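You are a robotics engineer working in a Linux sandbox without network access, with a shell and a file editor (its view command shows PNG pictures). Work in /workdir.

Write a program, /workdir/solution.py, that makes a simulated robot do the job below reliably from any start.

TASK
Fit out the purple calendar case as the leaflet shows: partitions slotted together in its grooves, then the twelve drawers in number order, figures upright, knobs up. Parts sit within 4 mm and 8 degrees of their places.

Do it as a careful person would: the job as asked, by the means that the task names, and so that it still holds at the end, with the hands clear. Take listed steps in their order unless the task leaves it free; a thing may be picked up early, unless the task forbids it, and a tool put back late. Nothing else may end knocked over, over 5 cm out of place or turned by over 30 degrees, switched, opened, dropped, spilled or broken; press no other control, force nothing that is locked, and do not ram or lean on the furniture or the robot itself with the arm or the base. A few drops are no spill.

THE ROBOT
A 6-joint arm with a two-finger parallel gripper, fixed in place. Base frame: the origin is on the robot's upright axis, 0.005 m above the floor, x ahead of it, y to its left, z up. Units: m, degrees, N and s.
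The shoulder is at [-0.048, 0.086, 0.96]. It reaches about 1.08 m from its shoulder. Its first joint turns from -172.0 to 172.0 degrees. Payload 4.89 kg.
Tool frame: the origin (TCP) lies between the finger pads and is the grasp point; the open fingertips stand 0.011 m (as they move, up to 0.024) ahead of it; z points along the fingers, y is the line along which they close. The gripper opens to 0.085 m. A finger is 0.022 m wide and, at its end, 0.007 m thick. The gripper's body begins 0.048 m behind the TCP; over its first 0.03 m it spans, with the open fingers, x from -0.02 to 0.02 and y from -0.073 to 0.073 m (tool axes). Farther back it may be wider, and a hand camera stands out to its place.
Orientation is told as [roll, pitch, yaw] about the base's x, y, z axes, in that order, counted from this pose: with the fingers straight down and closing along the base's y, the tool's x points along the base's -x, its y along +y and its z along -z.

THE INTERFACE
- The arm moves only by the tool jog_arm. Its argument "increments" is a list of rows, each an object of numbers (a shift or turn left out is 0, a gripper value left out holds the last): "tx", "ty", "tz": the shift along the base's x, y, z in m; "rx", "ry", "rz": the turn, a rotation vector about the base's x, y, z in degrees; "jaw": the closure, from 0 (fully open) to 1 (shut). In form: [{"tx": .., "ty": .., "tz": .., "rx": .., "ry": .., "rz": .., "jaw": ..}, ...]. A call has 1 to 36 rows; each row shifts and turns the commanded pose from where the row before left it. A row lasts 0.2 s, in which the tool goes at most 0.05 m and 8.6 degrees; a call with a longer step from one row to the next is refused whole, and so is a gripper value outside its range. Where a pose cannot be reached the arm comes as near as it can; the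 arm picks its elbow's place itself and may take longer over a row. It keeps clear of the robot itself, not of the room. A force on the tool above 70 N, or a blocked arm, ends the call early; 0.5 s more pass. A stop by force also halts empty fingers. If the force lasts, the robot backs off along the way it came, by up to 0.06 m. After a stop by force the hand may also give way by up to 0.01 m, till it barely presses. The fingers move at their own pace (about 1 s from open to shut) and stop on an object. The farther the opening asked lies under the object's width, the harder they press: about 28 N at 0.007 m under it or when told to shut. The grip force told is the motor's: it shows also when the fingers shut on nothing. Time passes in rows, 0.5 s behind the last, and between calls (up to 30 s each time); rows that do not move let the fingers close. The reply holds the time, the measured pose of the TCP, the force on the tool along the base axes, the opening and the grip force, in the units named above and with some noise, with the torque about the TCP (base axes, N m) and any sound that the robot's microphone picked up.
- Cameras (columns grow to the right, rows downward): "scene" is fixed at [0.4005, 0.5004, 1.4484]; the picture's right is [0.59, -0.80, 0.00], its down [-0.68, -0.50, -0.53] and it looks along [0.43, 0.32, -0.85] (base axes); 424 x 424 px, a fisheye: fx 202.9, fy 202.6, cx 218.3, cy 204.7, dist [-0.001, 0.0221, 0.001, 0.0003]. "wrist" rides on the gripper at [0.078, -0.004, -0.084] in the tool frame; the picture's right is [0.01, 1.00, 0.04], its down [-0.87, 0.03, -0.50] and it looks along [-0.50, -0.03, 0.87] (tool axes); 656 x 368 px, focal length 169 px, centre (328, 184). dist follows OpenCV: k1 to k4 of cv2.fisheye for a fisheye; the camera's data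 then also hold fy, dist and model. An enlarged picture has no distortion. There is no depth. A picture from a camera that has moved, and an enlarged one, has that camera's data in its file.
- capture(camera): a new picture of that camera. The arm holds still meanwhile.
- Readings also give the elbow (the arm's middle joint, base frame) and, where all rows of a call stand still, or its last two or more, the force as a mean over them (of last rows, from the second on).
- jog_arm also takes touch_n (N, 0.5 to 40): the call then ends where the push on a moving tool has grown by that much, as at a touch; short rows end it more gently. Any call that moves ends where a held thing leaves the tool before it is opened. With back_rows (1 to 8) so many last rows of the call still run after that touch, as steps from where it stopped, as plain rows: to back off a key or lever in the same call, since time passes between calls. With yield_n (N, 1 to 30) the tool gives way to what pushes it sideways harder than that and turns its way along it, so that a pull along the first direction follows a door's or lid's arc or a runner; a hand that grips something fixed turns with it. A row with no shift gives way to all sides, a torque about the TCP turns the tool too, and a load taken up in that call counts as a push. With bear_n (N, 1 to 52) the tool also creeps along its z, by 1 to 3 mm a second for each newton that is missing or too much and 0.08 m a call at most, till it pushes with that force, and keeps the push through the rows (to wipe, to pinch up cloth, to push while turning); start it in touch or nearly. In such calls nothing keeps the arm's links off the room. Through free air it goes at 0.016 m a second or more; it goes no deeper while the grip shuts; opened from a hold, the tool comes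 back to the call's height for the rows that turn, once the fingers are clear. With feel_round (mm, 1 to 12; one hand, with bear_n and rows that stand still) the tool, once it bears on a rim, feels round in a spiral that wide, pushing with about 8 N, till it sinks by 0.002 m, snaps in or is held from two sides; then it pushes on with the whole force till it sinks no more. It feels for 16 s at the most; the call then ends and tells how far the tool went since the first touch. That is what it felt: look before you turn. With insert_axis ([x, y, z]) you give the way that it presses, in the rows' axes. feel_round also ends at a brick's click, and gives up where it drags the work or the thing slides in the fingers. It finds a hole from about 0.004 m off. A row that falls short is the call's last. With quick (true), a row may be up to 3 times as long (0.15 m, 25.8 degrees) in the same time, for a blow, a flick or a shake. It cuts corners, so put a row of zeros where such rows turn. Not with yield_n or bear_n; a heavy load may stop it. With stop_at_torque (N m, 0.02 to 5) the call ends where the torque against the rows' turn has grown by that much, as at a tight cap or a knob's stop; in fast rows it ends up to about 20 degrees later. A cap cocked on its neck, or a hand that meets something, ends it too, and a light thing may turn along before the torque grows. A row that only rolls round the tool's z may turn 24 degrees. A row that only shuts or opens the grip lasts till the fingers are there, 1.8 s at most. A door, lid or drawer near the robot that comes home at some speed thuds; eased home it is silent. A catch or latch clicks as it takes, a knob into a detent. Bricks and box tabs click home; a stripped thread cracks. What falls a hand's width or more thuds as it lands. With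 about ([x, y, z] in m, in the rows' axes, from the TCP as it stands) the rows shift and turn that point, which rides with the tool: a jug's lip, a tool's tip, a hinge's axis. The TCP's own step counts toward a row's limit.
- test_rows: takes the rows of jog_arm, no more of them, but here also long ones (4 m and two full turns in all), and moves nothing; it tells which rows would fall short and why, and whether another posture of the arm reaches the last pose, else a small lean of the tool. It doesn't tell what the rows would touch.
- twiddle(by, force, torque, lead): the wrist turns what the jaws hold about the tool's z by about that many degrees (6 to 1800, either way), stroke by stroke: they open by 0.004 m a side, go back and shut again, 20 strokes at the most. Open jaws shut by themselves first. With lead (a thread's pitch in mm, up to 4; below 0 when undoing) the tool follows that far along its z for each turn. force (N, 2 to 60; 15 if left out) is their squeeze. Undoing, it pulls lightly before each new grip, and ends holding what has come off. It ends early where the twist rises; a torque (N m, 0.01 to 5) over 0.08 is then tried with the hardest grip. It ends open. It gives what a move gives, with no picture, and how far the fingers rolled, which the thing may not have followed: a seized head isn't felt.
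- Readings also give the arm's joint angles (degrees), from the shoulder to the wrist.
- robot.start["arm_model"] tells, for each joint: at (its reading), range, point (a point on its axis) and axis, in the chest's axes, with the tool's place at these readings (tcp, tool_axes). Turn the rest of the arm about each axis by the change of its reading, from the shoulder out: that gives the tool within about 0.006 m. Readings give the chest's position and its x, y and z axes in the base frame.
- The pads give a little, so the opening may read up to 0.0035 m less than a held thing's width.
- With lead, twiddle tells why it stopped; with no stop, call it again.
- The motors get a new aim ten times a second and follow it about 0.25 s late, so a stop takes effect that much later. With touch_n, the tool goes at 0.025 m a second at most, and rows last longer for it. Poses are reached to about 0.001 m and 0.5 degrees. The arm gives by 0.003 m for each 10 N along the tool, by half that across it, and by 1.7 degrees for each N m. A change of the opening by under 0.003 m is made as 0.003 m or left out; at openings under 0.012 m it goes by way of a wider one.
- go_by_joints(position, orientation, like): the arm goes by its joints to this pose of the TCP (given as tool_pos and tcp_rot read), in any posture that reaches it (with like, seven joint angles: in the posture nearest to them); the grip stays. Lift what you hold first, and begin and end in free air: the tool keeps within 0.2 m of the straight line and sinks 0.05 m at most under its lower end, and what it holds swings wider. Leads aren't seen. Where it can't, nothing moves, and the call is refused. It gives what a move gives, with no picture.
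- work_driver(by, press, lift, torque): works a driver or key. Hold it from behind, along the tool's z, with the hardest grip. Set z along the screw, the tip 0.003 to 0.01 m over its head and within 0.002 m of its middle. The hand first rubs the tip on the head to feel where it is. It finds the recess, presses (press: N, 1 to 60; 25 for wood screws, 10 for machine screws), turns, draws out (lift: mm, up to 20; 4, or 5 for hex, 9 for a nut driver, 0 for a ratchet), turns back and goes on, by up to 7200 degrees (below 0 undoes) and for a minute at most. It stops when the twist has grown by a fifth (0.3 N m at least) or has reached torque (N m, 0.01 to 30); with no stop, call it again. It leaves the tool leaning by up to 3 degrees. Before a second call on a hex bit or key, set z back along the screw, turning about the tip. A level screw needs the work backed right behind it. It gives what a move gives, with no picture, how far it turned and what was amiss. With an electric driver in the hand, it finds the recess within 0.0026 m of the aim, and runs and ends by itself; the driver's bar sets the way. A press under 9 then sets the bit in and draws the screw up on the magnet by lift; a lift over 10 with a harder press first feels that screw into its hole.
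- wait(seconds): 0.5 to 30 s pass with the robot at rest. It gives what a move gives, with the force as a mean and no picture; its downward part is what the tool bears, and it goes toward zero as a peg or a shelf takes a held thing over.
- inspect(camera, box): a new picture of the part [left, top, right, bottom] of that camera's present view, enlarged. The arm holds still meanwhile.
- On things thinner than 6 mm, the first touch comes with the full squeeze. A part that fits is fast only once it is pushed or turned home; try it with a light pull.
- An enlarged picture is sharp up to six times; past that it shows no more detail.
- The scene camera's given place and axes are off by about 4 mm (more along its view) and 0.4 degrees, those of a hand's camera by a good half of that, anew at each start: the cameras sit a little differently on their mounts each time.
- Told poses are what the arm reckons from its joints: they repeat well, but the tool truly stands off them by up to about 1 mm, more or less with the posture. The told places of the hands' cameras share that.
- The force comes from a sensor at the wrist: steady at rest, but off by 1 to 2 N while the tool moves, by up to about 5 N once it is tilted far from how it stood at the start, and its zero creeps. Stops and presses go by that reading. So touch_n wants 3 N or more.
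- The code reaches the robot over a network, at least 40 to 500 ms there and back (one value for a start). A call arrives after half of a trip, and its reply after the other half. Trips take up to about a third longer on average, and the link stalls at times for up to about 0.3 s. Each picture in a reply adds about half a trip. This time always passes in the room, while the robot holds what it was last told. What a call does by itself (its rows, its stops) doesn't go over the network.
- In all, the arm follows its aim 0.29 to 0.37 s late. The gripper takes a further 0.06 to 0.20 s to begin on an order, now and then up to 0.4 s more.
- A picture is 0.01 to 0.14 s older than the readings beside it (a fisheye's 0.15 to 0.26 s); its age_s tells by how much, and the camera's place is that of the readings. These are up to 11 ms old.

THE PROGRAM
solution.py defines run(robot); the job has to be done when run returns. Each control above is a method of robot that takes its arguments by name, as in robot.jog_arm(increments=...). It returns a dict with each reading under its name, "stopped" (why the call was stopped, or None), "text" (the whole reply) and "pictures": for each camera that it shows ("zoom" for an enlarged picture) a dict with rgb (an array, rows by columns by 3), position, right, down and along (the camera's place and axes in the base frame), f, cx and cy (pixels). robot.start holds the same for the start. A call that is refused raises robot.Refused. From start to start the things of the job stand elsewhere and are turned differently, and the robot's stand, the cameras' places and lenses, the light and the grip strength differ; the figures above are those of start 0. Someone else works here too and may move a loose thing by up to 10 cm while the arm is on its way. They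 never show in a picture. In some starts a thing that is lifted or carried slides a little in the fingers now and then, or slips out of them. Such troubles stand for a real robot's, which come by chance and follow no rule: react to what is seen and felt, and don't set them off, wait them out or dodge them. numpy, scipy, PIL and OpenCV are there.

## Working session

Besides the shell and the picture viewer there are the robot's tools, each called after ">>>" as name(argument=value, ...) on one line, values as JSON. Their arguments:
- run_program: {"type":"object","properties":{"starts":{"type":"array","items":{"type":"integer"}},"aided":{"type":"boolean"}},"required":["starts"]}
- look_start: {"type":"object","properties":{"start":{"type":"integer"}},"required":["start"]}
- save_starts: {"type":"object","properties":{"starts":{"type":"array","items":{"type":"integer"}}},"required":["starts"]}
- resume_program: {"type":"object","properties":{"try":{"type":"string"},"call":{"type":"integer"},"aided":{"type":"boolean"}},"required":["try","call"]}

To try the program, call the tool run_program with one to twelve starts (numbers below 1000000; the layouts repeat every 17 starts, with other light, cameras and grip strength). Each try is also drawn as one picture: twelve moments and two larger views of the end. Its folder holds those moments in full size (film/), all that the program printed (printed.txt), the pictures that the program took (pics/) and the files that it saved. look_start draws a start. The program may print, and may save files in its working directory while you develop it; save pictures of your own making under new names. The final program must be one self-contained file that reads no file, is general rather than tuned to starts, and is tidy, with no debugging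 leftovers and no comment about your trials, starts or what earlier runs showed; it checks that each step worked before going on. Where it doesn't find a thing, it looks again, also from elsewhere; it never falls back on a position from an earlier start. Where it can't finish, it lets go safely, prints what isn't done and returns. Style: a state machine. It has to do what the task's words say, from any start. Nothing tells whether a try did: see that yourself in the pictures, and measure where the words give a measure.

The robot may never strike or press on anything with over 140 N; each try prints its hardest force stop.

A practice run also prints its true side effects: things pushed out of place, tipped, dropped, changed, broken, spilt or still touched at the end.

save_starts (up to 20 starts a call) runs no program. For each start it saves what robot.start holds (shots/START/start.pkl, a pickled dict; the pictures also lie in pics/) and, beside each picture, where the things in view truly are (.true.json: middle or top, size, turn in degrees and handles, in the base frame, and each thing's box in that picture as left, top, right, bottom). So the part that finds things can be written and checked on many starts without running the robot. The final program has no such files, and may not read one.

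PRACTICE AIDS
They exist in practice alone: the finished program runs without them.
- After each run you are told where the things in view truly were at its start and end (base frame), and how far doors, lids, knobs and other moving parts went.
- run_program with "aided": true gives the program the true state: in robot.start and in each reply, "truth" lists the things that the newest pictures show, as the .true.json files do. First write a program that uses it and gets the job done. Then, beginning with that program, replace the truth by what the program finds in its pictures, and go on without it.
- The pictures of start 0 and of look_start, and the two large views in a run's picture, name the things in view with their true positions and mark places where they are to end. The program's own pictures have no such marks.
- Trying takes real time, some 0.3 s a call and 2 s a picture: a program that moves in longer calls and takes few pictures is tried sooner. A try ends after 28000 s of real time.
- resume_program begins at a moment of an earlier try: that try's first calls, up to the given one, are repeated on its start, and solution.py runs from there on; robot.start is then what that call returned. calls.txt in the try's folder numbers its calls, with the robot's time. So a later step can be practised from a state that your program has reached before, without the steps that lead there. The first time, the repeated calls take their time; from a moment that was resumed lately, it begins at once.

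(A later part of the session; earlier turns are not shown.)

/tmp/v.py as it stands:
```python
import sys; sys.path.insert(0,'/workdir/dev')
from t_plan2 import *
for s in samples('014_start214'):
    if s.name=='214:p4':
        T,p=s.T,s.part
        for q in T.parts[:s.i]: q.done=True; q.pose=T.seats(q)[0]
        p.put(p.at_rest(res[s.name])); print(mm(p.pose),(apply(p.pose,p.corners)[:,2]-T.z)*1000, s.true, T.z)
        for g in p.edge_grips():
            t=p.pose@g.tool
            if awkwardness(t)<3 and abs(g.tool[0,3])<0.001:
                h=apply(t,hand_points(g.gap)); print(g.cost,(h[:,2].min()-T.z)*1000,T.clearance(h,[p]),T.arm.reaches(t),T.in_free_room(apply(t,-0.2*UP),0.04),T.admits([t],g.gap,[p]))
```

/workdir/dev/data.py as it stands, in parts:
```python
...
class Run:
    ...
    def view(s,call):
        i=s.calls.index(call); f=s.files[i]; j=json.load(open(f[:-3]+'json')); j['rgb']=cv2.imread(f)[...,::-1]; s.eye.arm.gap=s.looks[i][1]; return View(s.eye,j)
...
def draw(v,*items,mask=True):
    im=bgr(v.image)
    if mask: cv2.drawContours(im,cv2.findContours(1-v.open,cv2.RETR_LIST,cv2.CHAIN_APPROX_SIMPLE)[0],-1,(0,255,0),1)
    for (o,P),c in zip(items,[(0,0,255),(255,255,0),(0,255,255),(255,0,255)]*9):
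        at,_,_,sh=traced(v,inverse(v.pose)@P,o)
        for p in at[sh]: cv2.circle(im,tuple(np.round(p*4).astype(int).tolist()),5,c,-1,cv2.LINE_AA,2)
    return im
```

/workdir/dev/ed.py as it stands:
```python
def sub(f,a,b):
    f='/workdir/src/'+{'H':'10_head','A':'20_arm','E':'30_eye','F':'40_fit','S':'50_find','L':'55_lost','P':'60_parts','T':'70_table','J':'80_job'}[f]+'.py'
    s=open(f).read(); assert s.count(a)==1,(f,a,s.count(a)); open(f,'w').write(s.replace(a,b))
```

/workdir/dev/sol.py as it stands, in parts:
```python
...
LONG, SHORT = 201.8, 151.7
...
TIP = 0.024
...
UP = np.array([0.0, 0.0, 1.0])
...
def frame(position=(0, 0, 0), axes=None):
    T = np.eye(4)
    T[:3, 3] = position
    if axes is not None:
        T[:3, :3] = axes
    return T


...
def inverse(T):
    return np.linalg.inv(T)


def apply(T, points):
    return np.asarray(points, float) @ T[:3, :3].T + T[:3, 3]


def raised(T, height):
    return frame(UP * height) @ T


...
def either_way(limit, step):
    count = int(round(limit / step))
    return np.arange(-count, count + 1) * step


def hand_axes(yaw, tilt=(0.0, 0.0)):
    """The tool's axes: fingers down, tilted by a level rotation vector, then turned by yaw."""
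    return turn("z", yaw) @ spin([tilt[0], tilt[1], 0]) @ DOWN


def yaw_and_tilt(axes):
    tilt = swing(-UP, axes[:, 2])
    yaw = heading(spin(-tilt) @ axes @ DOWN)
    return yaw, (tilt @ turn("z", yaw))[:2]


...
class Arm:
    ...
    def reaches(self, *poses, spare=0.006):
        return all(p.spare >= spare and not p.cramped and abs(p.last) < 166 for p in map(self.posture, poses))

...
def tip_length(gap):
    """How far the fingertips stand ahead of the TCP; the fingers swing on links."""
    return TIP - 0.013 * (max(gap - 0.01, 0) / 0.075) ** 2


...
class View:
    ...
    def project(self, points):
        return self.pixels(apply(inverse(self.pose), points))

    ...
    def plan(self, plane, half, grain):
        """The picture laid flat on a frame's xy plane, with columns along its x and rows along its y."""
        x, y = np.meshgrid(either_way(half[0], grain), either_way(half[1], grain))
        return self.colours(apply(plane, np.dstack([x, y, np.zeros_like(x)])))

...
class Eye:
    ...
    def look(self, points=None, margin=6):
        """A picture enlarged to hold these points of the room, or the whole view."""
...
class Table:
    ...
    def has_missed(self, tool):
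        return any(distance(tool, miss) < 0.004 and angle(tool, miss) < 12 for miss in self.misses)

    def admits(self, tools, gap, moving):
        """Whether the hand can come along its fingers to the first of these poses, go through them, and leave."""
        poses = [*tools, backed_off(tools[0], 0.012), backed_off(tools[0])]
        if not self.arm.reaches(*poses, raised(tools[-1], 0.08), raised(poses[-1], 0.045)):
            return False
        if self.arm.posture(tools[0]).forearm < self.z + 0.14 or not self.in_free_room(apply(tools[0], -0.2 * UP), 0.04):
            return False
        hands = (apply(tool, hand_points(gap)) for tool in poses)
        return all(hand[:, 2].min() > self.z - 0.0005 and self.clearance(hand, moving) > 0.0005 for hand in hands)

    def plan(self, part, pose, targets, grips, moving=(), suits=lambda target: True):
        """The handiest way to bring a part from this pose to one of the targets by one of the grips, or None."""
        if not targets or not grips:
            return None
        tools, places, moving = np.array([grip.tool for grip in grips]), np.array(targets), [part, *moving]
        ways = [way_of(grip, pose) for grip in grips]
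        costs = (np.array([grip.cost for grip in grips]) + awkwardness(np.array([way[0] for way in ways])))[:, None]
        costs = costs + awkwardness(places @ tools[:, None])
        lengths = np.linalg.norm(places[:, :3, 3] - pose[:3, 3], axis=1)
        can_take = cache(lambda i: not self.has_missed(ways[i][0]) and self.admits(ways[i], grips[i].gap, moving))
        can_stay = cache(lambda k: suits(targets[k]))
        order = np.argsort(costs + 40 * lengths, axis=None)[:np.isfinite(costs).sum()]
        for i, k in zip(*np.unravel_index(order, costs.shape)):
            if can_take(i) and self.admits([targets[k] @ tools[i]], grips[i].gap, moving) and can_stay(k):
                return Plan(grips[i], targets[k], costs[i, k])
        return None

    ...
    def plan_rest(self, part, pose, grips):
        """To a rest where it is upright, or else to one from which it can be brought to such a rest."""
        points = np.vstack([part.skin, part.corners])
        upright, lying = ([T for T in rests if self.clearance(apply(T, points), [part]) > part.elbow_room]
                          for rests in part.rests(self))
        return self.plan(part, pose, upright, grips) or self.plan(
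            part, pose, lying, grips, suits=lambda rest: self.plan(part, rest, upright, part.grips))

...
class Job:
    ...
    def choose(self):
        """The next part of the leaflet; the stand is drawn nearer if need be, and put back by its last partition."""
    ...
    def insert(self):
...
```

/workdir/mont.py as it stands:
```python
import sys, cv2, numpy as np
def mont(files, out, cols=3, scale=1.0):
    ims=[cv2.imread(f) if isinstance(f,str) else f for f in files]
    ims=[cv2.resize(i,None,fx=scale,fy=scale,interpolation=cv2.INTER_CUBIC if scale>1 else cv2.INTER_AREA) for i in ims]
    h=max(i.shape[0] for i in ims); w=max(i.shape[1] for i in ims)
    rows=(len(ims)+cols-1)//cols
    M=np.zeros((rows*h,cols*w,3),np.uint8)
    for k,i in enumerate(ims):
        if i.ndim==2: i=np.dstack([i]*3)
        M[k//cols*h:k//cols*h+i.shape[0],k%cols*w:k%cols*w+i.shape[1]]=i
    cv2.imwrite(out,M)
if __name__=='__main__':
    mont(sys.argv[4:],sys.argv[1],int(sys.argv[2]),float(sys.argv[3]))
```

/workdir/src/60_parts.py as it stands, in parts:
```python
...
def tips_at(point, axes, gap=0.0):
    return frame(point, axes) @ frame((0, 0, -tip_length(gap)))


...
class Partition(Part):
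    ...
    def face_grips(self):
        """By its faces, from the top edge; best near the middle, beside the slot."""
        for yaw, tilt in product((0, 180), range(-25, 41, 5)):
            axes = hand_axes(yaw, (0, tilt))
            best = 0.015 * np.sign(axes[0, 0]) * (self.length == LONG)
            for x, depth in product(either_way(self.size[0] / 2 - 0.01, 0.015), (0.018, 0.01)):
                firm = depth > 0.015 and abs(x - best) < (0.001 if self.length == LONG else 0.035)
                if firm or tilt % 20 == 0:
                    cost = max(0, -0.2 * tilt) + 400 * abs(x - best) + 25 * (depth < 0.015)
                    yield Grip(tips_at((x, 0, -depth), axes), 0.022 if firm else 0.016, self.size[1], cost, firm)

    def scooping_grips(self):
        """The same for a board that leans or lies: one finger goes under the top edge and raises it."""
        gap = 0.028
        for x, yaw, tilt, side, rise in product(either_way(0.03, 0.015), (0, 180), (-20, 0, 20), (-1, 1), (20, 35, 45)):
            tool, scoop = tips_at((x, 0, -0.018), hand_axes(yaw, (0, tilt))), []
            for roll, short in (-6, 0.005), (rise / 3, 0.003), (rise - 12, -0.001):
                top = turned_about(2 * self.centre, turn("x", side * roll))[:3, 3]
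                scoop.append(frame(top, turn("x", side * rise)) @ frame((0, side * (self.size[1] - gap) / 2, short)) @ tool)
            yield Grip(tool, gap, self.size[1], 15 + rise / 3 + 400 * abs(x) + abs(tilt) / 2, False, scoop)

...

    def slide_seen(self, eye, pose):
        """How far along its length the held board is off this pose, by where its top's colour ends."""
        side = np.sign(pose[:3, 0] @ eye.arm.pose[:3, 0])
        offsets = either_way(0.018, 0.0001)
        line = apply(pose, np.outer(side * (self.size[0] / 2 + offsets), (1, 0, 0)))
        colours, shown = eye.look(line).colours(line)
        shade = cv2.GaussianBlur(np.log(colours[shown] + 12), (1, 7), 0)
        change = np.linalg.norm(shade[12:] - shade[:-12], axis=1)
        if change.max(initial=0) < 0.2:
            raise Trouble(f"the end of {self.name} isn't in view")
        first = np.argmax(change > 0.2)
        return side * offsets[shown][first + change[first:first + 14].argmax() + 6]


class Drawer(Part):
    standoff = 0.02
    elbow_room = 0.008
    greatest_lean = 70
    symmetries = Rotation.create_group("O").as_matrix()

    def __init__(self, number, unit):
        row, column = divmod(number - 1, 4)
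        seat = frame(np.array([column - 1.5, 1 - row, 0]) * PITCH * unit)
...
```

```bash
cd /workdir && cat src/10_head.py src/20_arm.py; cat dev/ed.py build.py
```

```text
"""Fits out the calendar case: two long partitions, three short ones, then drawers 1 to 12."""
from collections import Counter, namedtuple
from enum import Enum
from functools import cache
from itertools import combinations, permutations, product

import cv2
import numpy as np
from scipy.spatial.transform import Rotation

# The kit's proportions, in units of a fiftieth of the cell pitch. The unit's length is measured.
UNITS = np.arange(0.88, 1.19, 0.025) / 1000
PITCH = 50.0
CASE_HALF = np.array([105.3, 80.3])
CASE_WALL = 3.75
CASE_LINER = 3.05
CASE_HEIGHT = 47.0
LABEL_AT = 24.5
DEPTH = 42.7
BOARD = 3.0
LONG, SHORT = 201.8, 151.7
DRAWER = 44.75
KNOB_AT, KNOB_RADIUS, KNOB_HEIGHT = 12.0, 6.0, 14.2
FIGURE_AT, DIGIT_PITCH = -7.4, 13.6
STAND_BASE = 5.8
STAND = [((-64, -106, 0), (64, 106, STAND_BASE)), ((-64, -106, 0), (-49, 106, 21)), ((49, -106, 0), (64, 106, 21))]

# The digits 0 to 9 as pen strokes; each point is a column and a row, in hexadecimal.
STROKES = ("4f 7e 8a 85 71 40 11 05 0a 1e 4f", "1c 4f 5f 50 10 80", "0c 2f 6f 8d 8a 13 00 80",
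           "0c 2f 6f 8d 8a 68 38 68 86 82 60 20 03", "60 6f 05 04 94", "7f 1f 18 3a 6a 87 83 60 20 03",
           "7d 6f 3f 1d 09 05 11 30 60 83 87 69 39 06", "0f 8f 59 33 30",
           "38 0a 0d 2f 6f 8d 8a 58 38 06 02 20 60 82 86 58", "12 20 50 72 86 8a 7e 5f 2f 0c 08 26 56 89")

# The hand, in metres.
FULL_GAP = 0.085
TIP = 0.024
DOWN = np.diag([-1.0, 1.0, -1.0])
UP = np.array([0.0, 0.0, 1.0])
AWKWARD = 28


# ---------------------------------------------------------------- frames

def frame(position=(0, 0, 0), axes=None):
    T = np.eye(4)
    T[:3, 3] = position
    if axes is not None:
        T[:3, :3] = axes
    return T


def turn(axes, degrees):
    return Rotation.from_euler(axes, degrees, degrees=True).as_matrix()


def spin(vector):
    """Rotation matrix of a rotation vector in degrees."""
    return cv2.Rodrigues(np.radians(np.asarray(vector, float)))[0]


def spin_of(axes):
    return Rotation.from_matrix(axes).as_rotvec(degrees=True)


def swing(a, b):
    """The shortest rotation vector that turns direction a into direction b."""
    pivot = np.cross(a, b)
    return unit_vector(pivot) * np.degrees(np.arctan2(np.linalg.norm(pivot), a @ b))


def nudge(x):
    return frame(x[:3], spin(x[3:6]))


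def enlarged(share):
    return np.diag([1 + share] * 3 + [1])


def inverse(T):
    return np.linalg.inv(T)


def apply(T, points):
    return np.asarray(points, float) @ T[:3, :3].T + T[:3, 3]


def raised(T, height):
    return frame(UP * height) @ T


def at_height(T, z):
    return raised(T, z - T[2, 3])


def heading(T):
    return np.degrees(np.arctan2(T[1, 0], T[0, 0]))


def lean(T):
    """Angle between a frame's z and the vertical."""
    return np.degrees(np.arccos(np.clip(T[2, 2], -1, 1)))


def flat(x, y, z, yaw):
    return frame((x, y, z), turn("z", yaw))


def wrap(degrees, period=360.0):
    return (degrees + period / 2) % period - period / 2


def unit_vector(v):
    return v / (np.linalg.norm(v, axis=-1, keepdims=True) + 1e-12)


def distance(A, B):
    return np.linalg.norm(A[:3, 3] - B[:3, 3])


def angle(A, B):
    return np.linalg.norm(spin_of(A[:3, :3] @ B[:3, :3].T))


def either_way(limit, step):
    count = int(round(limit / step))
    return np.arange(-count, count + 1) * step


def hand_axes(yaw, tilt=(0.0, 0.0)):
    """The tool's axes: fingers down, tilted by a level rotation vector, then turned by yaw."""
    return turn("z", yaw) @ spin([tilt[0], tilt[1], 0]) @ DOWN


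def yaw_and_tilt(axes):
    tilt = swing(-UP, axes[:, 2])
    yaw = heading(spin(-tilt) @ axes @ DOWN)
    return yaw, (tilt @ turn("z", yaw))[:2]


def box_corners(low, high):
    return np.array(list(product(*zip(low, high))), float)


def box_skin(half):
    """Points on the faces of a box that hangs below the origin, and the faces' normals there."""
    points, normals = [], []
    for normal in np.vstack([np.eye(3), -np.eye(3)]):
        face = list(product(*([n * h] if n else either_way(max(h - 0.006, 0), 0.006) for n, h in zip(normal, half))))
        points, normals = points + face, normals + [normal] * len(face)
    return np.array(points) - UP * half, np.array(normals)


def beyond_box(points, pose, corners):
    """How far the points lie outside a box, along each of its axes."""
    return np.abs(apply(inverse(pose), points) - corners.mean(0)) - np.ptp(corners, axis=0) / 2


def box_distance(points, pose, corners):
    """How near the points come to a box; below zero inside it."""
    return beyond_box(points, pose, corners).max(1).min(initial=1.0)


def depth_among(point, points):
    """How far a point lies inside the others' hull, seen from above."""
    return cv2.pointPolygonTest(cv2.convexHull(np.float32(points[:, :2])), point[:2].tolist(), True)


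class Trouble(Exception):
    """A step didn't work out."""
# ---------------------------------------------------------------- the arm

# The length that the arm has to spare, whether it is folded too tightly, its first and last joints'
# angles, and the height of the forearm's end.
Posture = namedtuple("Posture", "spare cramped first last forearm")


class Arm:
    """Moves the tool to poses, and knows which poses can be reached."""

    def __init__(self, robot):
        self.robot = robot
        self.reading = robot.start
        self.aim = self.pose
        model = robot.start["arm_model"]
        point, across = np.array(model["point"]), np.array(model["axis"][1])

        def in_plane(v):
            return np.linalg.norm(v - across * (v @ across))

        self.pivot = point[0] + robot.start["chest position"]
        self.span = in_plane(point[3] - point[1]) + in_plane(point[4] - point[3])
        self.side_step = (point[5] - point[0]) @ across
        self.wrist_link = abs((point[6] - point[5]) @ model["axis"][5])
        self.hand_link = abs((model["tcp"] - point[5]) @ model["axis"][6])

    @property
    def pose(self):
        return frame(self.reading["tool_pos"], turn("xyz", self.reading["tcp_rot"]) @ DOWN)

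    @property
    def gap(self):
        return self.reading["finger_gap"]

    def inward(self, point):
        return unit_vector((self.pivot - point) * (1, 1, 0))

    def posture(self, T):
        wrist = T[:3, 3] - self.hand_link * T[:3, 2] - self.pivot
        radius = max(np.hypot(wrist[0], wrist[1]), 0.2)
        first = np.arctan2(wrist[1], wrist[0]) - np.arcsin(self.side_step / radius)
        across = np.array([-np.sin(first), np.cos(first), 0])
        link = np.cross(across, T[:3, 2])
        forearm = wrist + self.wrist_link * unit_vector(link) - self.side_step * across
        last = np.arctan2(np.cross(link, T[:3, 0]) @ T[:3, 2], link @ T[:3, 0])
        cramped = radius < 0.3 or np.linalg.norm(forearm) < 0.22 or np.linalg.norm(link) < 0.35
        return Posture(self.span - np.linalg.norm(forearm), cramped, np.degrees(first), np.degrees(last),
                       forearm[2] + self.pivot[2])

    def reaches(self, *poses, spare=0.006):
        return all(p.spare >= spare and not p.cramped and abs(p.last) < 166 for p in map(self.posture, poses))

    def way(self, start, goal, step=0.04):
        """Poses from start to goal, eased at both ends, kept in reach, turning as the last joint allows."""
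        ends = []
        for T in (start, goal):
            yaw, tilt = yaw_and_tilt(T[:3, :3])
            posture = self.posture(T)
            ends.append(np.r_[T[:3, 3], posture.first - posture.last + wrap(yaw - posture.first + posture.last), tilt])
        change = ends[1] - ends[0]
        steps = max(np.linalg.norm(change[:3]) / step, (abs(change[3]) + np.linalg.norm(change[4:])) / 8.0)
        pace = np.ones(1) if steps < 0.4 else np.r_[0.35, 0.7, np.ones(max(0, int(steps - 1.1))), 0.7, 0.35]
        values = ends[0] + np.outer(np.cumsum(pace) / pace.sum(), change)
        poses = [frame(v[:3], hand_axes(v[3], v[4:])) for v in values]
        return [frame(self.inward(T[:3, 3]) * max(0.0, 0.003 - self.posture(T).spare)) @ T for T in poses]

    def jog(self, rows, **options):
        self.reading = self.robot.jog_arm(increments=rows, **options)
        return self.reading["stopped"]

    def follow(self, goals, step, **options):
        """Goes through the goals in turn. Returns why it stopped short, or None."""
        poses, rows = [self.aim], []
        for goal in goals:
            poses += self.way(poses[-1], goal, step)
        for a, b in zip(poses, poses[1:] + poses[-1:]):
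            pieces = 1 + int(distance(a, b) / 0.048)
            values = np.r_[b[:3, 3] - a[:3, 3], spin_of(b[:3, :3] @ a[:3, :3].T)] / pieces
            rows += [dict(zip(("tx", "ty", "tz", "rx", "ry", "rz"), values.tolist()))] * pieces
        for first in range(0, len(rows), 36):
            stopped = self.jog(rows[first:first + 36], **options)
            if stopped:
                break
        arrived = distance(self.pose, poses[-1]) < 0.0035 and angle(self.pose, poses[-1]) < 2
        self.aim = poses[-1] if arrived and not stopped else self.pose
        return stopped

    def move(self, *goals, step=0.04):
        stopped = self.follow(goals, step)
        if stopped:
            raise Trouble(stopped)

    def probe(self, goal, force=4, step=0.005):
        """Moves slowly toward the goal. Returns whether something stopped it."""
        return bool(self.follow([goal], step, touch_n=force))

    def settle(self, goal):
        """Takes up the joints' play at the goal, till the pose that is read agrees with it."""
        for _ in range(4):
            error = goal[:3, 3] - self.pose[:3, 3]
            if np.linalg.norm(error[:2]) < 0.0004 and abs(error[2]) < 0.001:
                break
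            self.move(frame(0.7 * error) @ self.aim)

    def set_gap(self, gap):
        self.jog([{"jaw": float(np.clip(1 - gap / FULL_GAP, 0, 1))}])
def sub(f,a,b):
    f='/workdir/src/'+{'H':'10_head','A':'20_arm','E':'30_eye','F':'40_fit','S':'50_find','L':'55_lost','P':'60_parts','T':'70_table','J':'80_job'}[f]+'.py'
    s=open(f).read(); assert s.count(a)==1,(f,a,s.count(a)); open(f,'w').write(s.replace(a,b))
import glob,sys
src='\n\n'.join(open(f).read().rstrip('\n')+'\n' for f in sorted(glob.glob('/workdir/src/*.py')))
open('/workdir/dev/sol.py','w').write(src)
if len(sys.argv)>1 and sys.argv[1]=='final': open('/workdir/solution.py','w').write(src)
elif len(sys.argv)>1:
    open('/workdir/solution.py','w').write(src+'\n\n'+'\n\n'.join(open(f).read() for f in sys.argv[1:]))
```

```bash
cd /workdir && cat src/30_eye.py; cat dev/drop.py dev/trace.py dev/which.py dev/log.sh
```

```text
# ---------------------------------------------------------------- the hand camera

def camera_frame(picture):
    axes = np.column_stack([picture["right"], picture["down"], picture["along"]])
    return frame(picture["position"], Rotation.from_matrix(axes).as_matrix())


def tip_length(gap):
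    """How far the fingertips stand ahead of the TCP; the fingers swing on links."""
    return TIP - 0.013 * (max(gap - 0.01, 0) / 0.075) ** 2


def hand_hulls(gap):
    """Convex pieces of the gripper, as corner points in the tool frame."""
    tip, inner = tip_length(gap), gap / 2 - 0.0008
    hulls = [box_corners((-0.03, -0.05, -0.075), (0.03, 0.05, -0.05))]
    pad = box_corners((-0.012, inner, tip - 0.04), (0.012, inner + 0.009, tip + 0.0008))
    joint = box_corners((-0.019, inner, tip - 0.052), (0.019, inner + 0.026, tip - 0.039))
    back = box_corners((-0.009, inner, tip - 0.04), (0.009, inner + 0.016, tip - 0.008))
    knuckle = box_corners((-0.021, 0.0, -0.06), (0.021, 0.075, -0.045))
    for side in (1, -1):
        hulls += [piece * (1, side, 1) for piece in (pad, np.vstack([back, joint]), np.vstack([joint, knuckle]))]
    return hulls


@cache
def hand_points(gap):
    """Points all over the hand, with its camera and the wrist, in the tool frame."""
    ring = [(0.042 * np.cos(a), 0.042 * np.sin(a), z) for a in np.arange(8) * np.pi / 4 for z in (-0.075, -0.2)]
    hulls = hand_hulls(gap) + [np.array(ring), box_corners((0.04, -0.02, -0.115), (0.103, 0.014, -0.074)),
                               box_corners((-0.07, -0.016, -0.11), (-0.04, 0.016, -0.074))]
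    points = [np.linspace(a, b, 5) for hull in hulls for a, b in combinations(hull, 2)]
    return np.unique(np.round(np.vstack(points), 4), axis=0)


class View:
    """One picture, with the camera's place and a mask of what the hand hides."""

    def __init__(self, eye, picture):
        self.eye = eye
        self.told = camera_frame(picture)
        self.f = picture["f"]
        self.centre = np.array([picture["cx"], picture["cy"]]) - 0.5
        self.image = cv2.GaussianBlur(picture["rgb"].astype(np.float32), (0, 0), 0.7)
        self.open = np.ones(self.image.shape[:2], np.uint8)
        for hull in hand_hulls(eye.arm.gap):
            self.hide(apply(self.tool, hull))

    @property
    def pose(self):
        return self.told @ self.eye.correction

    @property
    def tool(self):
        return self.told @ inverse(self.eye.mount)

    def pixels(self, in_camera):
        return in_camera[..., :2] / np.maximum(in_camera[..., 2:], 0.005) * self.f + self.centre

    def rays(self, pixels):
        return unit_vector((pixels - self.centre) @ self.pose[:3, :2].T + self.f * self.pose[:3, 2])

    def seen_from(self, pose, points):
        """The directions to the camera from points of a thing at this pose, in its frame."""
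        return unit_vector(apply(inverse(pose), self.pose[:3, 3]) - points)

    def project(self, points):
        return self.pixels(apply(inverse(self.pose), points))

    def hide(self, corners):
        cv2.fillConvexPoly(self.open, cv2.convexHull(np.round(self.project(corners)).astype(np.int32)), 0)

    def shows(self, pixels):
        return sample(self.open, pixels, cv2.INTER_NEAREST) > 0

    def colours(self, points):
        """The colours at points of the room, and whether the picture shows each."""
        pixels = self.project(points)
        return sample(self.image, pixels), self.shows(pixels)

    def plan(self, plane, half, grain):
        """The picture laid flat on a frame's xy plane, with columns along its x and rows along its y."""
        x, y = np.meshgrid(either_way(half[0], grain), either_way(half[1], grain))
        return self.colours(apply(plane, np.dstack([x, y, np.zeros_like(x)])))

    def middle(self, z):
        """The point at this height that the middle of the picture shows."""
        ray = self.rays(np.array(self.open.shape[::-1]) / 2)
        return self.pose[:3, 3] + ray * (z - self.pose[2, 3]) / ray[2]


def sample(image, pixels, how=cv2.INTER_LINEAR):
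    """The image's values at an array of (column, row) places; zero outside it."""
    count = pixels.size // 2
    grid = np.zeros((count // 1024 + 1, 1024, 2), np.float32)
    grid.reshape(-1, 2)[:count] = np.clip(pixels.reshape(-1, 2), -9, 9999)
    values = cv2.remap(image, grid, None, how)
    return values.reshape(-1, *image.shape[2:])[:count].reshape(pixels.shape[:-1] + image.shape[2:])


class Eye:
    """The hand camera. Its told place on the hand is put right by `correction`."""

    def __init__(self, robot, arm):
        self.robot, self.arm = robot, arm
        picture = robot.start["pictures"]["wrist"]
        self.f = picture["f"]
        self.centre = np.array([picture["cx"], picture["cy"]])
        self.size = np.array(picture["rgb"].shape[1::-1], float)
        self.mount = inverse(arm.pose) @ camera_frame(picture)
        self.mounts = [self.mount]
        self.correction = np.eye(4)

    def look(self, points=None, margin=6):
        """A picture enlarged to hold these points of the room, or the whole view."""
        low, high = np.zeros(2), self.size
        if points is not None:
            seen = apply(inverse(self.arm.pose @ self.mount @ self.correction), points)
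            pixels = seen[:, :2] / np.maximum(seen[:, 2:], 0.01) * self.f + self.centre
            low, high = np.clip([pixels.min(0) - margin, pixels.max(0) + margin], 0, self.size)
            half = self.size / 2 * np.clip(((high - low) / self.size).max(), 1 / 6, 1)
            middle = np.clip((low + high) / 2, half, self.size - half)
            low, high = middle - half, middle + half
        box = np.round(np.r_[low, high]).astype(int).tolist()
        picture = self.robot.inspect(camera="wrist", box=box)["pictures"]["zoom"]
        self.mounts.append(inverse(self.arm.pose) @ camera_frame(picture))
        mean = np.median(self.mounts, axis=0)
        self.mount = frame(mean[:3, 3], Rotation.from_matrix(mean[:3, :3]).as_matrix())
        return View(self, picture)

    def facing(self, point, wanted, yaw):
        """The tool pose that looks at the point from the wanted place, or from as near to it as the arm gets."""
        ray = hand_axes(yaw) @ self.mount[:3, :3] @ unit_vector(np.array([0, -0.25, 1]))
        for retreat in np.r_[0:0.4:0.015, -0.015:-0.2:-0.015]:
            place = wanted + self.arm.inward(point) * retreat
            axes = spin(swing(ray, point - place)) @ hand_axes(yaw)
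            pose = frame(place - axes @ self.mount[:3, 3], axes)
            if self.arm.reaches(pose, spare=0.012):
                return pose
        raise Trouble("there is no pose to look from")
_move=Arm.move; _carry=Job.carry; DROP=dict(n=None,done=set())
def carry_(self):
    i=self.table.parts.index(self.part)
    if 'rng' not in DROP: DROP['rng']=np.random.default_rng(int(abs(self.robot.start['tool_pos'][2]*1e4+self.robot.start['tool_pos'][0]*1e7)))
    if i in WHICH and i not in DROP['done']:
        DROP['done'].add(i); arm,T,rng=self.arm,self.table,DROP['rng']
        arm.move(raised(arm.aim,0.02),step=0.012)
        goal=at_height(self.plan.target,T.overhead(self.part)+DEPTH*T.unit)@inverse(self.hold); up=at_height(arm.aim,goal[2,3])
        a=arm.way(arm.aim,up); b=arm.way(up,goal); poses=[arm.aim]+a+b+b[-1:]*3
        rows=[dict(zip(("tx","ty","tz","rx","ry","rz"),np.r_[q[:3,3]-p[:3,3],spin_of(q[:3,:3]@p[:3,:3].T)].tolist())) for p,q in zip(poses,poses[1:])]
        k=len(a)+1+int(rng.random()**1.5*min(len(b),9 if i<5 else 12))
        rows[k]['jaw']=0.6; arm.jog(rows[:k+2]); arm.aim=arm.pose; arm.set_gap(0.03)
        print('!! DROP',self.part.name,k-len(a),len(b)); arm.move(raised(arm.aim,0.03)); arm.set_gap(0)
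        raise Trouble('dropped')
    return _carry(self)
Job.carry=carry_
_choose=Job.choose
def choose_(self):
    r=_choose(self)
    return State.WITHDRAW if self.part is not None and self.motion is None and self.table.parts.index(self.part)>max(WHICH) else r
Job.choose=choose_
NAMES='one two three four five six seven eight nine ten eleven twelve'.split()
def true_of(job,part,near=None):
    near=part.near if near is None else near
    tr=job.robot.truth or []
    key='day %s drawer'%NAMES[part.number-1] if isinstance(part,Drawer) else ('long' if part.length==LONG else 'short')+' partition'
    c=sorted([t for t in tr if key in t['name']],key=lambda t:0 if near is None else np.linalg.norm(near-t['centre']))[:1]
    return [(t['centre'],t['yaw'],t['tilt'],t['foot_top_z']) for t in c]
def gkind(g): return 'scoop' if g.scoop else 'firm' if g.firm else 'tip' if g.width==0 else 'face' if g.width<0.02 else 'body'
SNAPS={}
def snap(j):
    T=j.table
    if T is None: return None
    return dict(aim=j.arm.aim,case=T.case,z=T.z,stand=T.stand,misses=list(T.misses),parts=[(p.pose,p.done,p.home,p.near,p.tint) for p in T.parts],i=j.part and T.parts.index(j.part),purpose=j.purpose and j.purpose.name,plan=j.plan and (tuple(j.plan.grip),j.plan.target,j.plan.cost),hold=j.hold,motion=j.motion,drawn=j.drawn,failed=j.failed and j.failed.name)
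def restore(j,s,st):
    j.table=T=Table(j.arm,s['case'],st['unit']); T.z,T.stand,T.misses=s['z'],s['stand'],s['misses']; j.arm.aim=s['aim']
    for p,v in zip(T.parts,s['parts']): p.pose,p.done,p.home,p.near,p.tint=v
    j.part=None if s['i'] is None else T.parts[s['i']]; j.purpose=s['purpose'] and State[s['purpose']]; j.failed=s['failed'] and State[s['failed']]
    j.plan=s['plan'] and Plan(Grip(*s['plan'][0]),*s['plan'][1:]); j.hold,j.motion,j.drawn=s['hold'],s['motion'],s['drawn']
    j.eye.mount=st['mount']; j.eye.mounts=[st['mount']]*9; j.eye.correction=st['correction']
RESUME=None
def wrap_state(name):
    f=getattr(Job,name)
    def g(self):
        n0=self.robot.n; SNAPS[n0,name]=snap(self); self.robot.state=name
        if name=='recover': print('!! recover',self.robot.n,self.part and self.part.name,self.arm.gap,mm(self.arm.pose)[:3])
        try: return f(self)
        finally:
            x=''; p=self.part
            if name=='measure_case' and self.table: x=(mm(self.table.case),self.table.unit*210600,mm(self.eye.correction))
            if name=='choose': x=(p and p.name,self.motion is not None and mm(self.motion))
            if name=='approach' and self.plan and p.pose is not None:
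                a,b=(yaw_and_tilt(P[:3,:3]) for P in (way_of(self.plan.grip,p.pose)[0],self.plan.target@self.plan.grip.tool))
                x='%s %s c%.0f yaw%.0f/%.0f tilt%.0f/%.0f lean%.0f->%.0f'%(self.purpose.name,gkind(self.plan.grip),self.plan.cost,a[0],b[0],np.linalg.norm(a[1]),np.linalg.norm(b[1]),lean(p.pose),lean(self.plan.target))
            if name=='take': x=self.arm.gap
            if name=='regrip' and self.hold is not None: x=mm(self.plan.grip.tool@self.hold)
            if name in('insert','set_down'): x=mm(inverse(self.plan.target)@(self.arm.pose@self.hold if self.hold is not None else p.pose))
            if name=='search' and p: x=('!!',p.pose is not None and (p.near*1000,round(lean(p.pose))),true_of(self,p))
            print(name,n0,self.robot.n,x)
    setattr(Job,name,g)
for st in State:
    if st is not State.END: wrap_state(st.name.lower())
def wrap_refit(cls,name):
    f=getattr(cls,name)
    def g(self,view,pose):
        r=f(self,view,pose); print('   ',name,round(r.quality,2),mm(inverse(pose)@r.pose)); return r
    setattr(cls,name,g)
for c in (Drawer,Partition):
    for n in ('refit','refit_held'): wrap_refit(c,n)
_fc=Job.follow_case
def fc(self):
    c=self.table.case; r=_fc(self); print('    case',r,mm(inverse(c)@self.table.case)[[0,1,5]]); return r
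Job.follow_case=fc
_pr=Job.press
def pr(self,*a):
    r=_pr(self,*a); print('    press',round(r*1000,1),self.arm.reading['contact_force']); return r
Job.press=pr
_sf=Drawer.shows_figure
def sf(self,view,pose):
    n,l=read_figure(view,pose,self.unit); print('    figure',self.number,n,'%.2f'%l); return _sf(self,view,pose)
Drawer.shows_figure=sf
_rc=Part.recognise; QS=[]
def rc(self,views,guess):
    r=_rc(self,views,guess); QS.append(r); return r
Part.recognise=rc
_np=Table.note_part; SEARCHES=[]
def np_(self,part,views,centre):
    QS.clear(); SEARCHES.append(dict(call=LOOKS[-1][0],i=self.parts.index(part),centre=centre,case=self.case,stand=self.stand,parts=[(p.pose,p.done,p.home,p.near,p.tint) for p in self.parts]))
    _np(self,part,views,centre); SEARCHES[-1]['found']=part.pose
    print('    note_part',[(round(float(f.quality),2),(apply(f.pose,part.centre)*1000).round().tolist()) for f in sorted(QS,key=lambda f:-f.quality)[:1]])
Table.note_part=np_
_lk=Eye.look; LOOKS=[]
def lk(self,*a,**k):
    v=_lk(self,*a,**k); LOOKS.append((self.robot.n,self.arm.gap)); return v
Eye.look=lk
def run(robot):
    spy=Spy(robot); start=robot.start
    if RESUME:
        name,s,st=RESUME; now=robot.capture(camera='wrist'); start=spy.start={**st['start'],**robot.wait(seconds=0.5),'pictures':now['pictures']}
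    job=Job(spy); spy.job=job
    if RESUME: restore(job,s,st); job.find_case=lambda:State[name.upper()]
    try: job.run()
    finally:
        T=job.table
        pickle.dump(dict(mount=job.eye.mount,correction=job.eye.correction,looks=LOOKS,searches=SEARCHES,snaps=SNAPS,calls=spy.calls,case=T and T.case,unit=T and T.unit,parts=T and [(p.pose,p.done) for p in T.parts],start={k:v for k,v in start.items() if k!='pictures'}),open('state.pkl','wb'))
    print(' '*3000)
WHICH={0,1,2}
WATCH=("take","set_down","regrip")
#!/bin/bash
# brief log
grep -v -E "^ *$|^    case True|^    figure|^choose|^recover|the force on the tool changed|^    press|^carry|^find_case|^take" /workdir/runs/$1/printed.txt | sed -e 's/array//g; s/  */ /g' | cut -c1-${2:-170}
```

```bash
cd /workdir && grep -h -E "^regrip|^REGRIP" runs/015_*/printed.txt runs/016_*/printed.txt | sed -e 's/array//g; s/  */ /g' | cut -c1-70 | head -0; for d in runs/015_* runs/016_*; do echo $d $(grep -E "^regrip" $d/printed.txt | awk '{print $3}' | tr '\n' ' '); done; cat dev/v.py; cat dev/spy.py; sed -n 1,200p dev/data.py
```

```text
runs/015_start210 83 206 227 245 262 280 351 414 533
runs/015_start211 85 202 269 479 596
runs/015_start212 85 293 385 409 511 532 596
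runs/015_start213 83 145
runs/015_start214 115 181 202
runs/015_start216 134 160 184
runs/016_start213 110 197
runs/016_start214 218 288 457 569 611
runs/016_start216 155 447 472 729
import sys; sys.path.insert(0,'/workdir/dev')
from data import *
ims=[]
for a in sys.argv[1:]:
    pat,cs=a.split(':'); R=Run(pat.replace('_','*'))
    for c in cs.split(','):
        c=max(k for k in R.calls if k<=int(c)); im=draw(R.view(c)); cv2.putText(im,'%s %d'%(pat,c),(4,16),0,0.55,(0,255,255),1); ims.append(im)
mont(ims,'/tmp/m.png',3 if len(ims)>4 else 2,0.8 if len(ims)>4 else 1)
import pickle,time
np.set_printoptions(suppress=True,linewidth=200,precision=2)
def mm(T): return np.r_[T[:3,3]*1000,spin_of(T[:3,:3])]
WATCH=()
class Spy:
    def __init__(s,robot): s.r=robot; s.start=robot.start; s.Refused=robot.Refused; s.truth=robot.start.get('truth'); s.n=0; s.calls={}; s.state=None
    def __getattr__(s,name):
        def f(**k):
            r=getattr(s.r,name)(**k); s.n+=1
            if r.get('truth'): s.truth=r['truth']
            if name=='jog_arm': s.calls[s.n]=(s.job.arm.aim,k,r['text'])
            if r['stopped']: print('   [call',s.n,r['stopped'][:60],r.get('contact_force'),r.get('moment'),r.get('finger_gap'),']')
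            if 'sound' in r['text'] or 'heard' in r['text']: print('   [',s.n,[l for l in r['text'].split('\n') if 'sound' in l or 'heard' in l],']')
            if name=='jog_arm' and s.state in WATCH:
                c=s.r.capture(camera='wrist'); s.truth=c.get('truth'); s.n+=1
                print('      W',s.n-1,s.state,np.array(r['tool_pos'])*1000,r['tcp_rot'],r['contact_force'],r['finger_gap'],true_of(s.job,s.job.part,np.array(r['tool_pos'])),[t['centre'][:2] for t in s.truth if 'case' in t['name']])
            return r
        return f
import sys,glob,pickle,types
sys.path[:0]=['/workdir','/workdir/dev']
from sol import *
import sol
from mont import mont
np.set_printoptions(suppress=True,linewidth=200,precision=2)
def mm(T): return np.r_[T[:3,3]*1000,spin_of(T[:3,:3])]
STARTS=[102,105,107,108,109,110,112,113,115,118]
def load(s,run='010'):
    log,m,tr=pickle.load(open(f'/workdir/runs/{run}_start{s}/log.pkl','rb'))
    eye=types.SimpleNamespace(mount=m,correction=np.eye(4)); out={}
    for tag,d in log:
        v=View.__new__(View); v.__dict__.update(d); v.eye=eye; v.image=v.image.astype(np.float32); out.setdefault(tag,[]).append(v)
    return out,eye,tr
def bgr(im): return np.ascontiguousarray(np.clip(im,0,255).astype(np.uint8)[...,::-1])
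import json,os
class Run:
    def __init__(s,pat):
        s.d=glob.glob('/workdir/runs/'+pat)[0]; s.st=pickle.load(open(s.d+'/state.pkl','rb')); s.u=s.st['unit']; s.case=s.st['case']
        s.eye=types.SimpleNamespace(mount=s.st['mount'],correction=s.st['correction'],arm=types.SimpleNamespace(gap=0))
        s.files=sorted(glob.glob(s.d+'/pics/*_zoom.png'),key=lambda f:int(os.path.basename(f).split('_')[0])); s.looks=s.st['looks']; s.calls=[l[0] for l in s.looks]
    def view(s,call):
        i=s.calls.index(call); f=s.files[i]; j=json.load(open(f[:-3]+'json')); j['rgb']=cv2.imread(f)[...,::-1]; s.eye.arm.gap=s.looks[i][1]; return View(s.eye,j)
    def between(s,a,b): return [s.view(c) for c in s.calls if a<c<=b]
def draw(v,*items,mask=True):
    im=bgr(v.image)
    if mask: cv2.drawContours(im,cv2.findContours(1-v.open,cv2.RETR_LIST,cv2.CHAIN_APPROX_SIMPLE)[0],-1,(0,255,0),1)
    for (o,P),c in zip(items,[(0,0,255),(255,255,0),(0,255,255),(255,0,255)]*9):
        at,_,_,sh=traced(v,inverse(v.pose)@P,o)
        for p in at[sh]: cv2.circle(im,tuple(np.round(p*4).astype(int).tolist()),5,c,-1,cv2.LINE_AA,2)
    return im
```

```bash
cd /workdir && python3 build.py && python3 dev/v.py 015_210:83,206,414 015_211:85,269 015_212:85,385 015_216:134 016_213:110
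```

```text
(no output)
```

View /tmp/m.png

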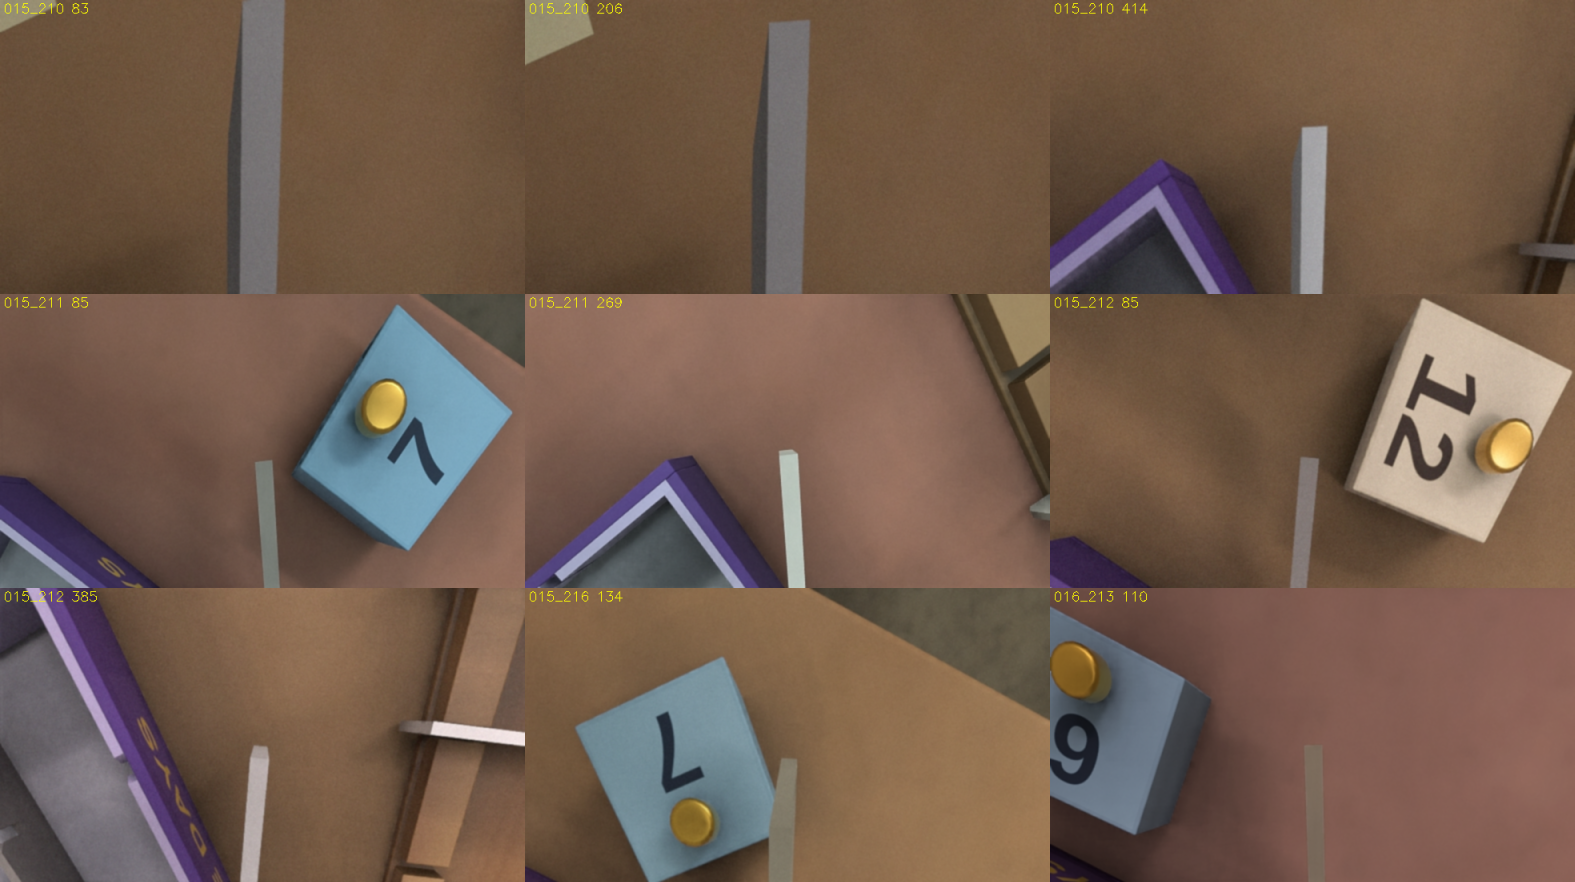

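```bash
cd /workdir && cp -r src /tmp/src_v2 && cat > /tmp/e1.py <<'EOF'
import sys; sys.path.insert(0,'/workdir/dev')
from ed import sub
# 1 sweep between the pads
sub('E','''    points = [np.linspace(a, b, 5) for hull in hulls for a, b in combinations(hull, 2)]
    return np.unique(np.round(np.vstack(points), 4), axis=0)''','''    points = [np.linspace(a, b, 5) for hull in hulls for a, b in combinations(hull, 2)]
    swept = list(product((-0.011, 0, 0.011), either_way(gap / 2, 0.002), [tip_length(gap) - 0.003]))
    return np.unique(np.round(np.vstack(points + swept), 4), axis=0)''')
sub('E','''"""Points all over the hand, with its camera and the wrist, in the tool frame."""''','''"""Points all over the hand, its camera and the wrist, and between the fingertips, in the tool frame."""''')
# 3 grips and measurement
sub('P','''                firm = depth > 0.015 and abs(x - best) < (0.001 if self.length == LONG else 0.035)
''','''                firm = depth > 0.015 and (abs(x - 1.5 * best) < 0.01 if self.length == LONG else abs(x) < 0.035)
''')
sub('P','''(-1, 1), (20, 35, 45)):''','''(-1, 1), (20, 33, 45)):''')
sub('P','''15 + rise / 3 + 400 * abs(x) + abs(tilt) / 2, False, scoop)''','''15 + (rise / 16) ** 4 + 400 * abs(x) + abs(tilt) / 2, False, scoop)''')
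a=open('/workdir/src/60_parts.py').read()
i=a.index('    def slide_seen'); j=a.index('class Drawer')
a=a[:i]+'''    def overlooking_grips(self, like):
        """The firm grips, the same way round as this one, with which the camera stands over the board's end."""
        x = 0.03 * np.sign(like.tool[0, 0]) * (self.length == LONG)
        return [grip for grip in self.grips if grip.firm and grip.tool[0, 0] * like.tool[0, 0] > 0
                and abs(apply(grip.tool, TIP * UP)[0] - x) < 0.001]

    def slide_seen(self, eye, pose):
        """How far along its length the held board is off this pose, by where its top's colour ends for good."""
        side = np.sign(pose[:3, 0] @ eye.arm.pose[:3, 0])
        offsets = np.arange(-0.04, 0.025, 0.0001)
        line = apply(pose, np.outer(side * (self.size[0] / 2 + offsets), (1, 0, 0)))
        colours, shown = eye.look(line).colours(line)
        shade = np.pad(cv2.GaussianBlur(np.log(colours[shown] + 12), (1, 7), 0), ((50, 50), (0, 0)), "edge")
        change = np.min([np.linalg.norm(np.roll(shade, -after, 0) - np.roll(shade, before, 0), axis=1)[50:-50]
                         for before, after in ((6, 6), (6, 50), (50, 6))], axis=0)
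        if change.max() < 0.1:
            return side * offsets[shown][-1]
        first = np.argmax(change > max(0.1, change.max() / 4))
        return side * offsets[shown][first + change[first:first + 14].argmax()]


'''+a[j:]
open('/workdir/src/60_parts.py','w').write(a)
sub('T','''        if not self.arm.reaches(*poses, raised(tools[-1], 0.08), raised(poses[-1], 0.045)):
''','''        if self.has_missed(tools[0]) or not self.arm.reaches(*poses, raised(tools[-1], 0.08), raised(poses[-1], 0.045)):
''')
sub('T','''cache(lambda i: not self.has_missed(ways[i][0]) and self.admits(ways[i], grips[i].gap, moving))''','''cache(lambda i: self.admits(ways[i], grips[i].gap, moving))''')
sub('T','''        return self.plan(part, pose, upright, grips) or self.plan(
            part, pose, lying, grips, suits=lambda rest: self.plan(part, rest, upright, part.grips))''','''        onward = [grip for grip in part.grips if grip.cost < RISKY]
        return self.plan(part, pose, upright, grips) or self.plan(
            part, pose, lying, grips, suits=lambda rest: self.plan(part, rest, upright, onward))''')
sub('H','''AWKWARD = 28
''','''
# Costs from which a way to move a part counts as awkward, and a grip as risky.
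AWKWARD, RISKY = 28, 60
''')
EOF
python3 /tmp/e1.py && python3 build.py && cat dev/t_plan2.py && cat > /tmp/t_slide.py <<'EOF'
import sys; sys.path.insert(0,'/workdir/dev')
from data import *
import re
for d in sorted(glob.glob('/workdir/runs/01[56]_*')):
    R=Run(os.path.basename(d)); txt=open(d+'/printed.txt').read()
    out=[]
    for m in re.finditer(r'^regrip (\d+) (\d+) \[ *(\S+)',txt,re.M):
        c=int(m.group(2))
        if c not in R.calls: continue
        long_='long' in re.findall(r'^choose.*',txt[:m.start()],re.M)[-1]
        v=R.view(c); p=Partition(LONG if long_ else SHORT,0,R.u)
        tool=v.tool; yaw,tilt=yaw_and_tilt(tool[:3,:3]); ax=hand_axes(0,(0,round(tilt[1]/5)*5))
        g=tips_at((0.015*np.sign(ax[0,0])*long_,0,-0.018),ax)
        eye=types.SimpleNamespace(arm=types.SimpleNamespace(pose=tool),look=lambda l:v)
        out.append('%d: %s/%.1f'%(c,m.group(3),1000*p.slide_seen(eye,tool@inverse(g))))
    print(d[-12:],out)
EOF
python3 /tmp/t_slide.py
```

```text
import sys,time; sys.path.insert(0,'/workdir/dev')
from drops import *
res={**pickle.load(open('/workdir/dev/res0.pkl','rb')),**pickle.load(open('/workdir/dev/res1.pkl','rb'))}
def kind(p,g):
    return 'scoop' if g.scoop else 'firm' if g.firm else 'face' if g.width<0.02 else 'body'
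def desc(p,pose,pl):
    if pl is None: return None
    a,b=(yaw_and_tilt(P[:3,:3]) for P in (pose@(pl.grip.scoop or [pl.grip.tool])[0],pl.target@pl.grip.tool))
    return '%s c%.0f yaw%.0f/%.0f tilt%.0f/%.0f ->lean%.0f d%.0f'%(kind(p,pl.grip),pl.cost,a[0],b[0],np.linalg.norm(a[1]),np.linalg.norm(b[1]),lean(pl.target),1000*distance(pose,pl.target))
if __name__=='__main__':
  for s in samples(sys.argv[1]):
    if s.name not in res: continue
    T,p=s.T,s.part
    for q in T.parts[:s.i]: q.done=True; q.pose=T.seats(q)[0]
    p.put(p.at_rest(res[s.name])); t0=time.time(); out=[]; pose=p.pose
    print(s.name,'lean %.0f z %.0f case %d'%(lean(pose),1000*(p.near[2]-T.z),T.over_case(p.near)),T.height_in_seat(p),end=' | ')
    for k in range(3):
        pl=T.plan_seating(p,pose)
        if pl: out.append('SEAT '+desc(p,pose,pl)); break
        pl=T.plan_rest(p,pose,p.grips_at(T,pose))
        if not pl: out.append('DRAG %s'%desc(p,pose,T.plan_drag(p))); break
        out.append('rest '+desc(p,pose,pl)); pose=pl.target; p.put(pose)
    print(' | '.join(out),'%.1fs'%(time.time()-t0),flush=True)
015_start210 ['83: 0./0.3', '206: -1.7/1.7', '227: 0./0.3', '245: 0./0.3', '262: 0./0.3', '280: 0./0.3', '351: 2.7/-2.0', '414: 0.2/0.1', '533: 1.4/-1.2']
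015_start211 ['85: 0.4/1.0', '202: 3.8/-3.9', '269: 0.6/20.6', '479: -1.2/-1.3', '596: 0.6/-0.8']
015_start212 ['85: 0.3/0.5', '293: -0.2/0.2', '385: 0.6/-0.3', '409: 0.7/-0.4', '511: 3./-2.5', '532: -1.3/1.3', '596: 1.5/-1.5']
015_start213 ['83: 0.6/1.0', '145: 0./-0.2']
015_start214 ['115: 1.7/1.6', '181: -0.9/1.0', '202: 0.5/-0.3']
015_start216 ['134: -1.5/1.8', '160: -0.7/1.4']
016_start213 ['110: 0./21.3', '197: 0./0.2']
016_start214 ['218: 0./0.3', '288: 0.1/-0.0']
016_start216 ['155: 0.5/-0.6', '447: 2.2/-3.0', '472: 0.9/-1.0', '729: 2./-1.6']
```

```bash
cd /workdir && cat > /tmp/t_slide2.py <<'EOF'
import sys; sys.path.insert(0,'/workdir/dev')
from data import *
ims=[]
for d,c,long_ in (('015_start211',269,0),('015_start211',269,1),('016_start213',110,1)):
    R=Run(d); v=R.view(c); p=Partition(LONG if long_ else SHORT,0,R.u)
    tool=v.tool; yaw,tilt=yaw_and_tilt(tool[:3,:3]); ax=hand_axes(0,(0,round(tilt[1]/5)*5)); print(tilt,R.eye.mount[:3,3],R.u)
    g=tips_at((0.015*np.sign(ax[0,0])*long_,0,-0.018),ax); pose=tool@inverse(g)
    side = np.sign(pose[:3, 0] @ tool[:3, 0]); offsets = np.arange(-0.04, 0.025, 0.002)
    line = apply(pose, np.outer(side * (p.size[0] / 2 + offsets), (1, 0, 0)))
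    im=draw(v)
    for q in v.project(line): cv2.circle(im,tuple(np.int32(q).tolist()),1,(0,0,255),-1)
    ims.append(im[:,200:460])
mont(ims,'/tmp/m.png',3,1)
EOF
python3 /tmp/t_slide2.py
```

```text
[-0.    0.17] [ 0.08 -0.   -0.08] 0.0009634443640958541
[-0.    0.17] [ 0.08 -0.   -0.08] 0.0009634443640958541
[-0.08  0.09] [ 0.08 -0.   -0.09] 0.0009584902270854164
```

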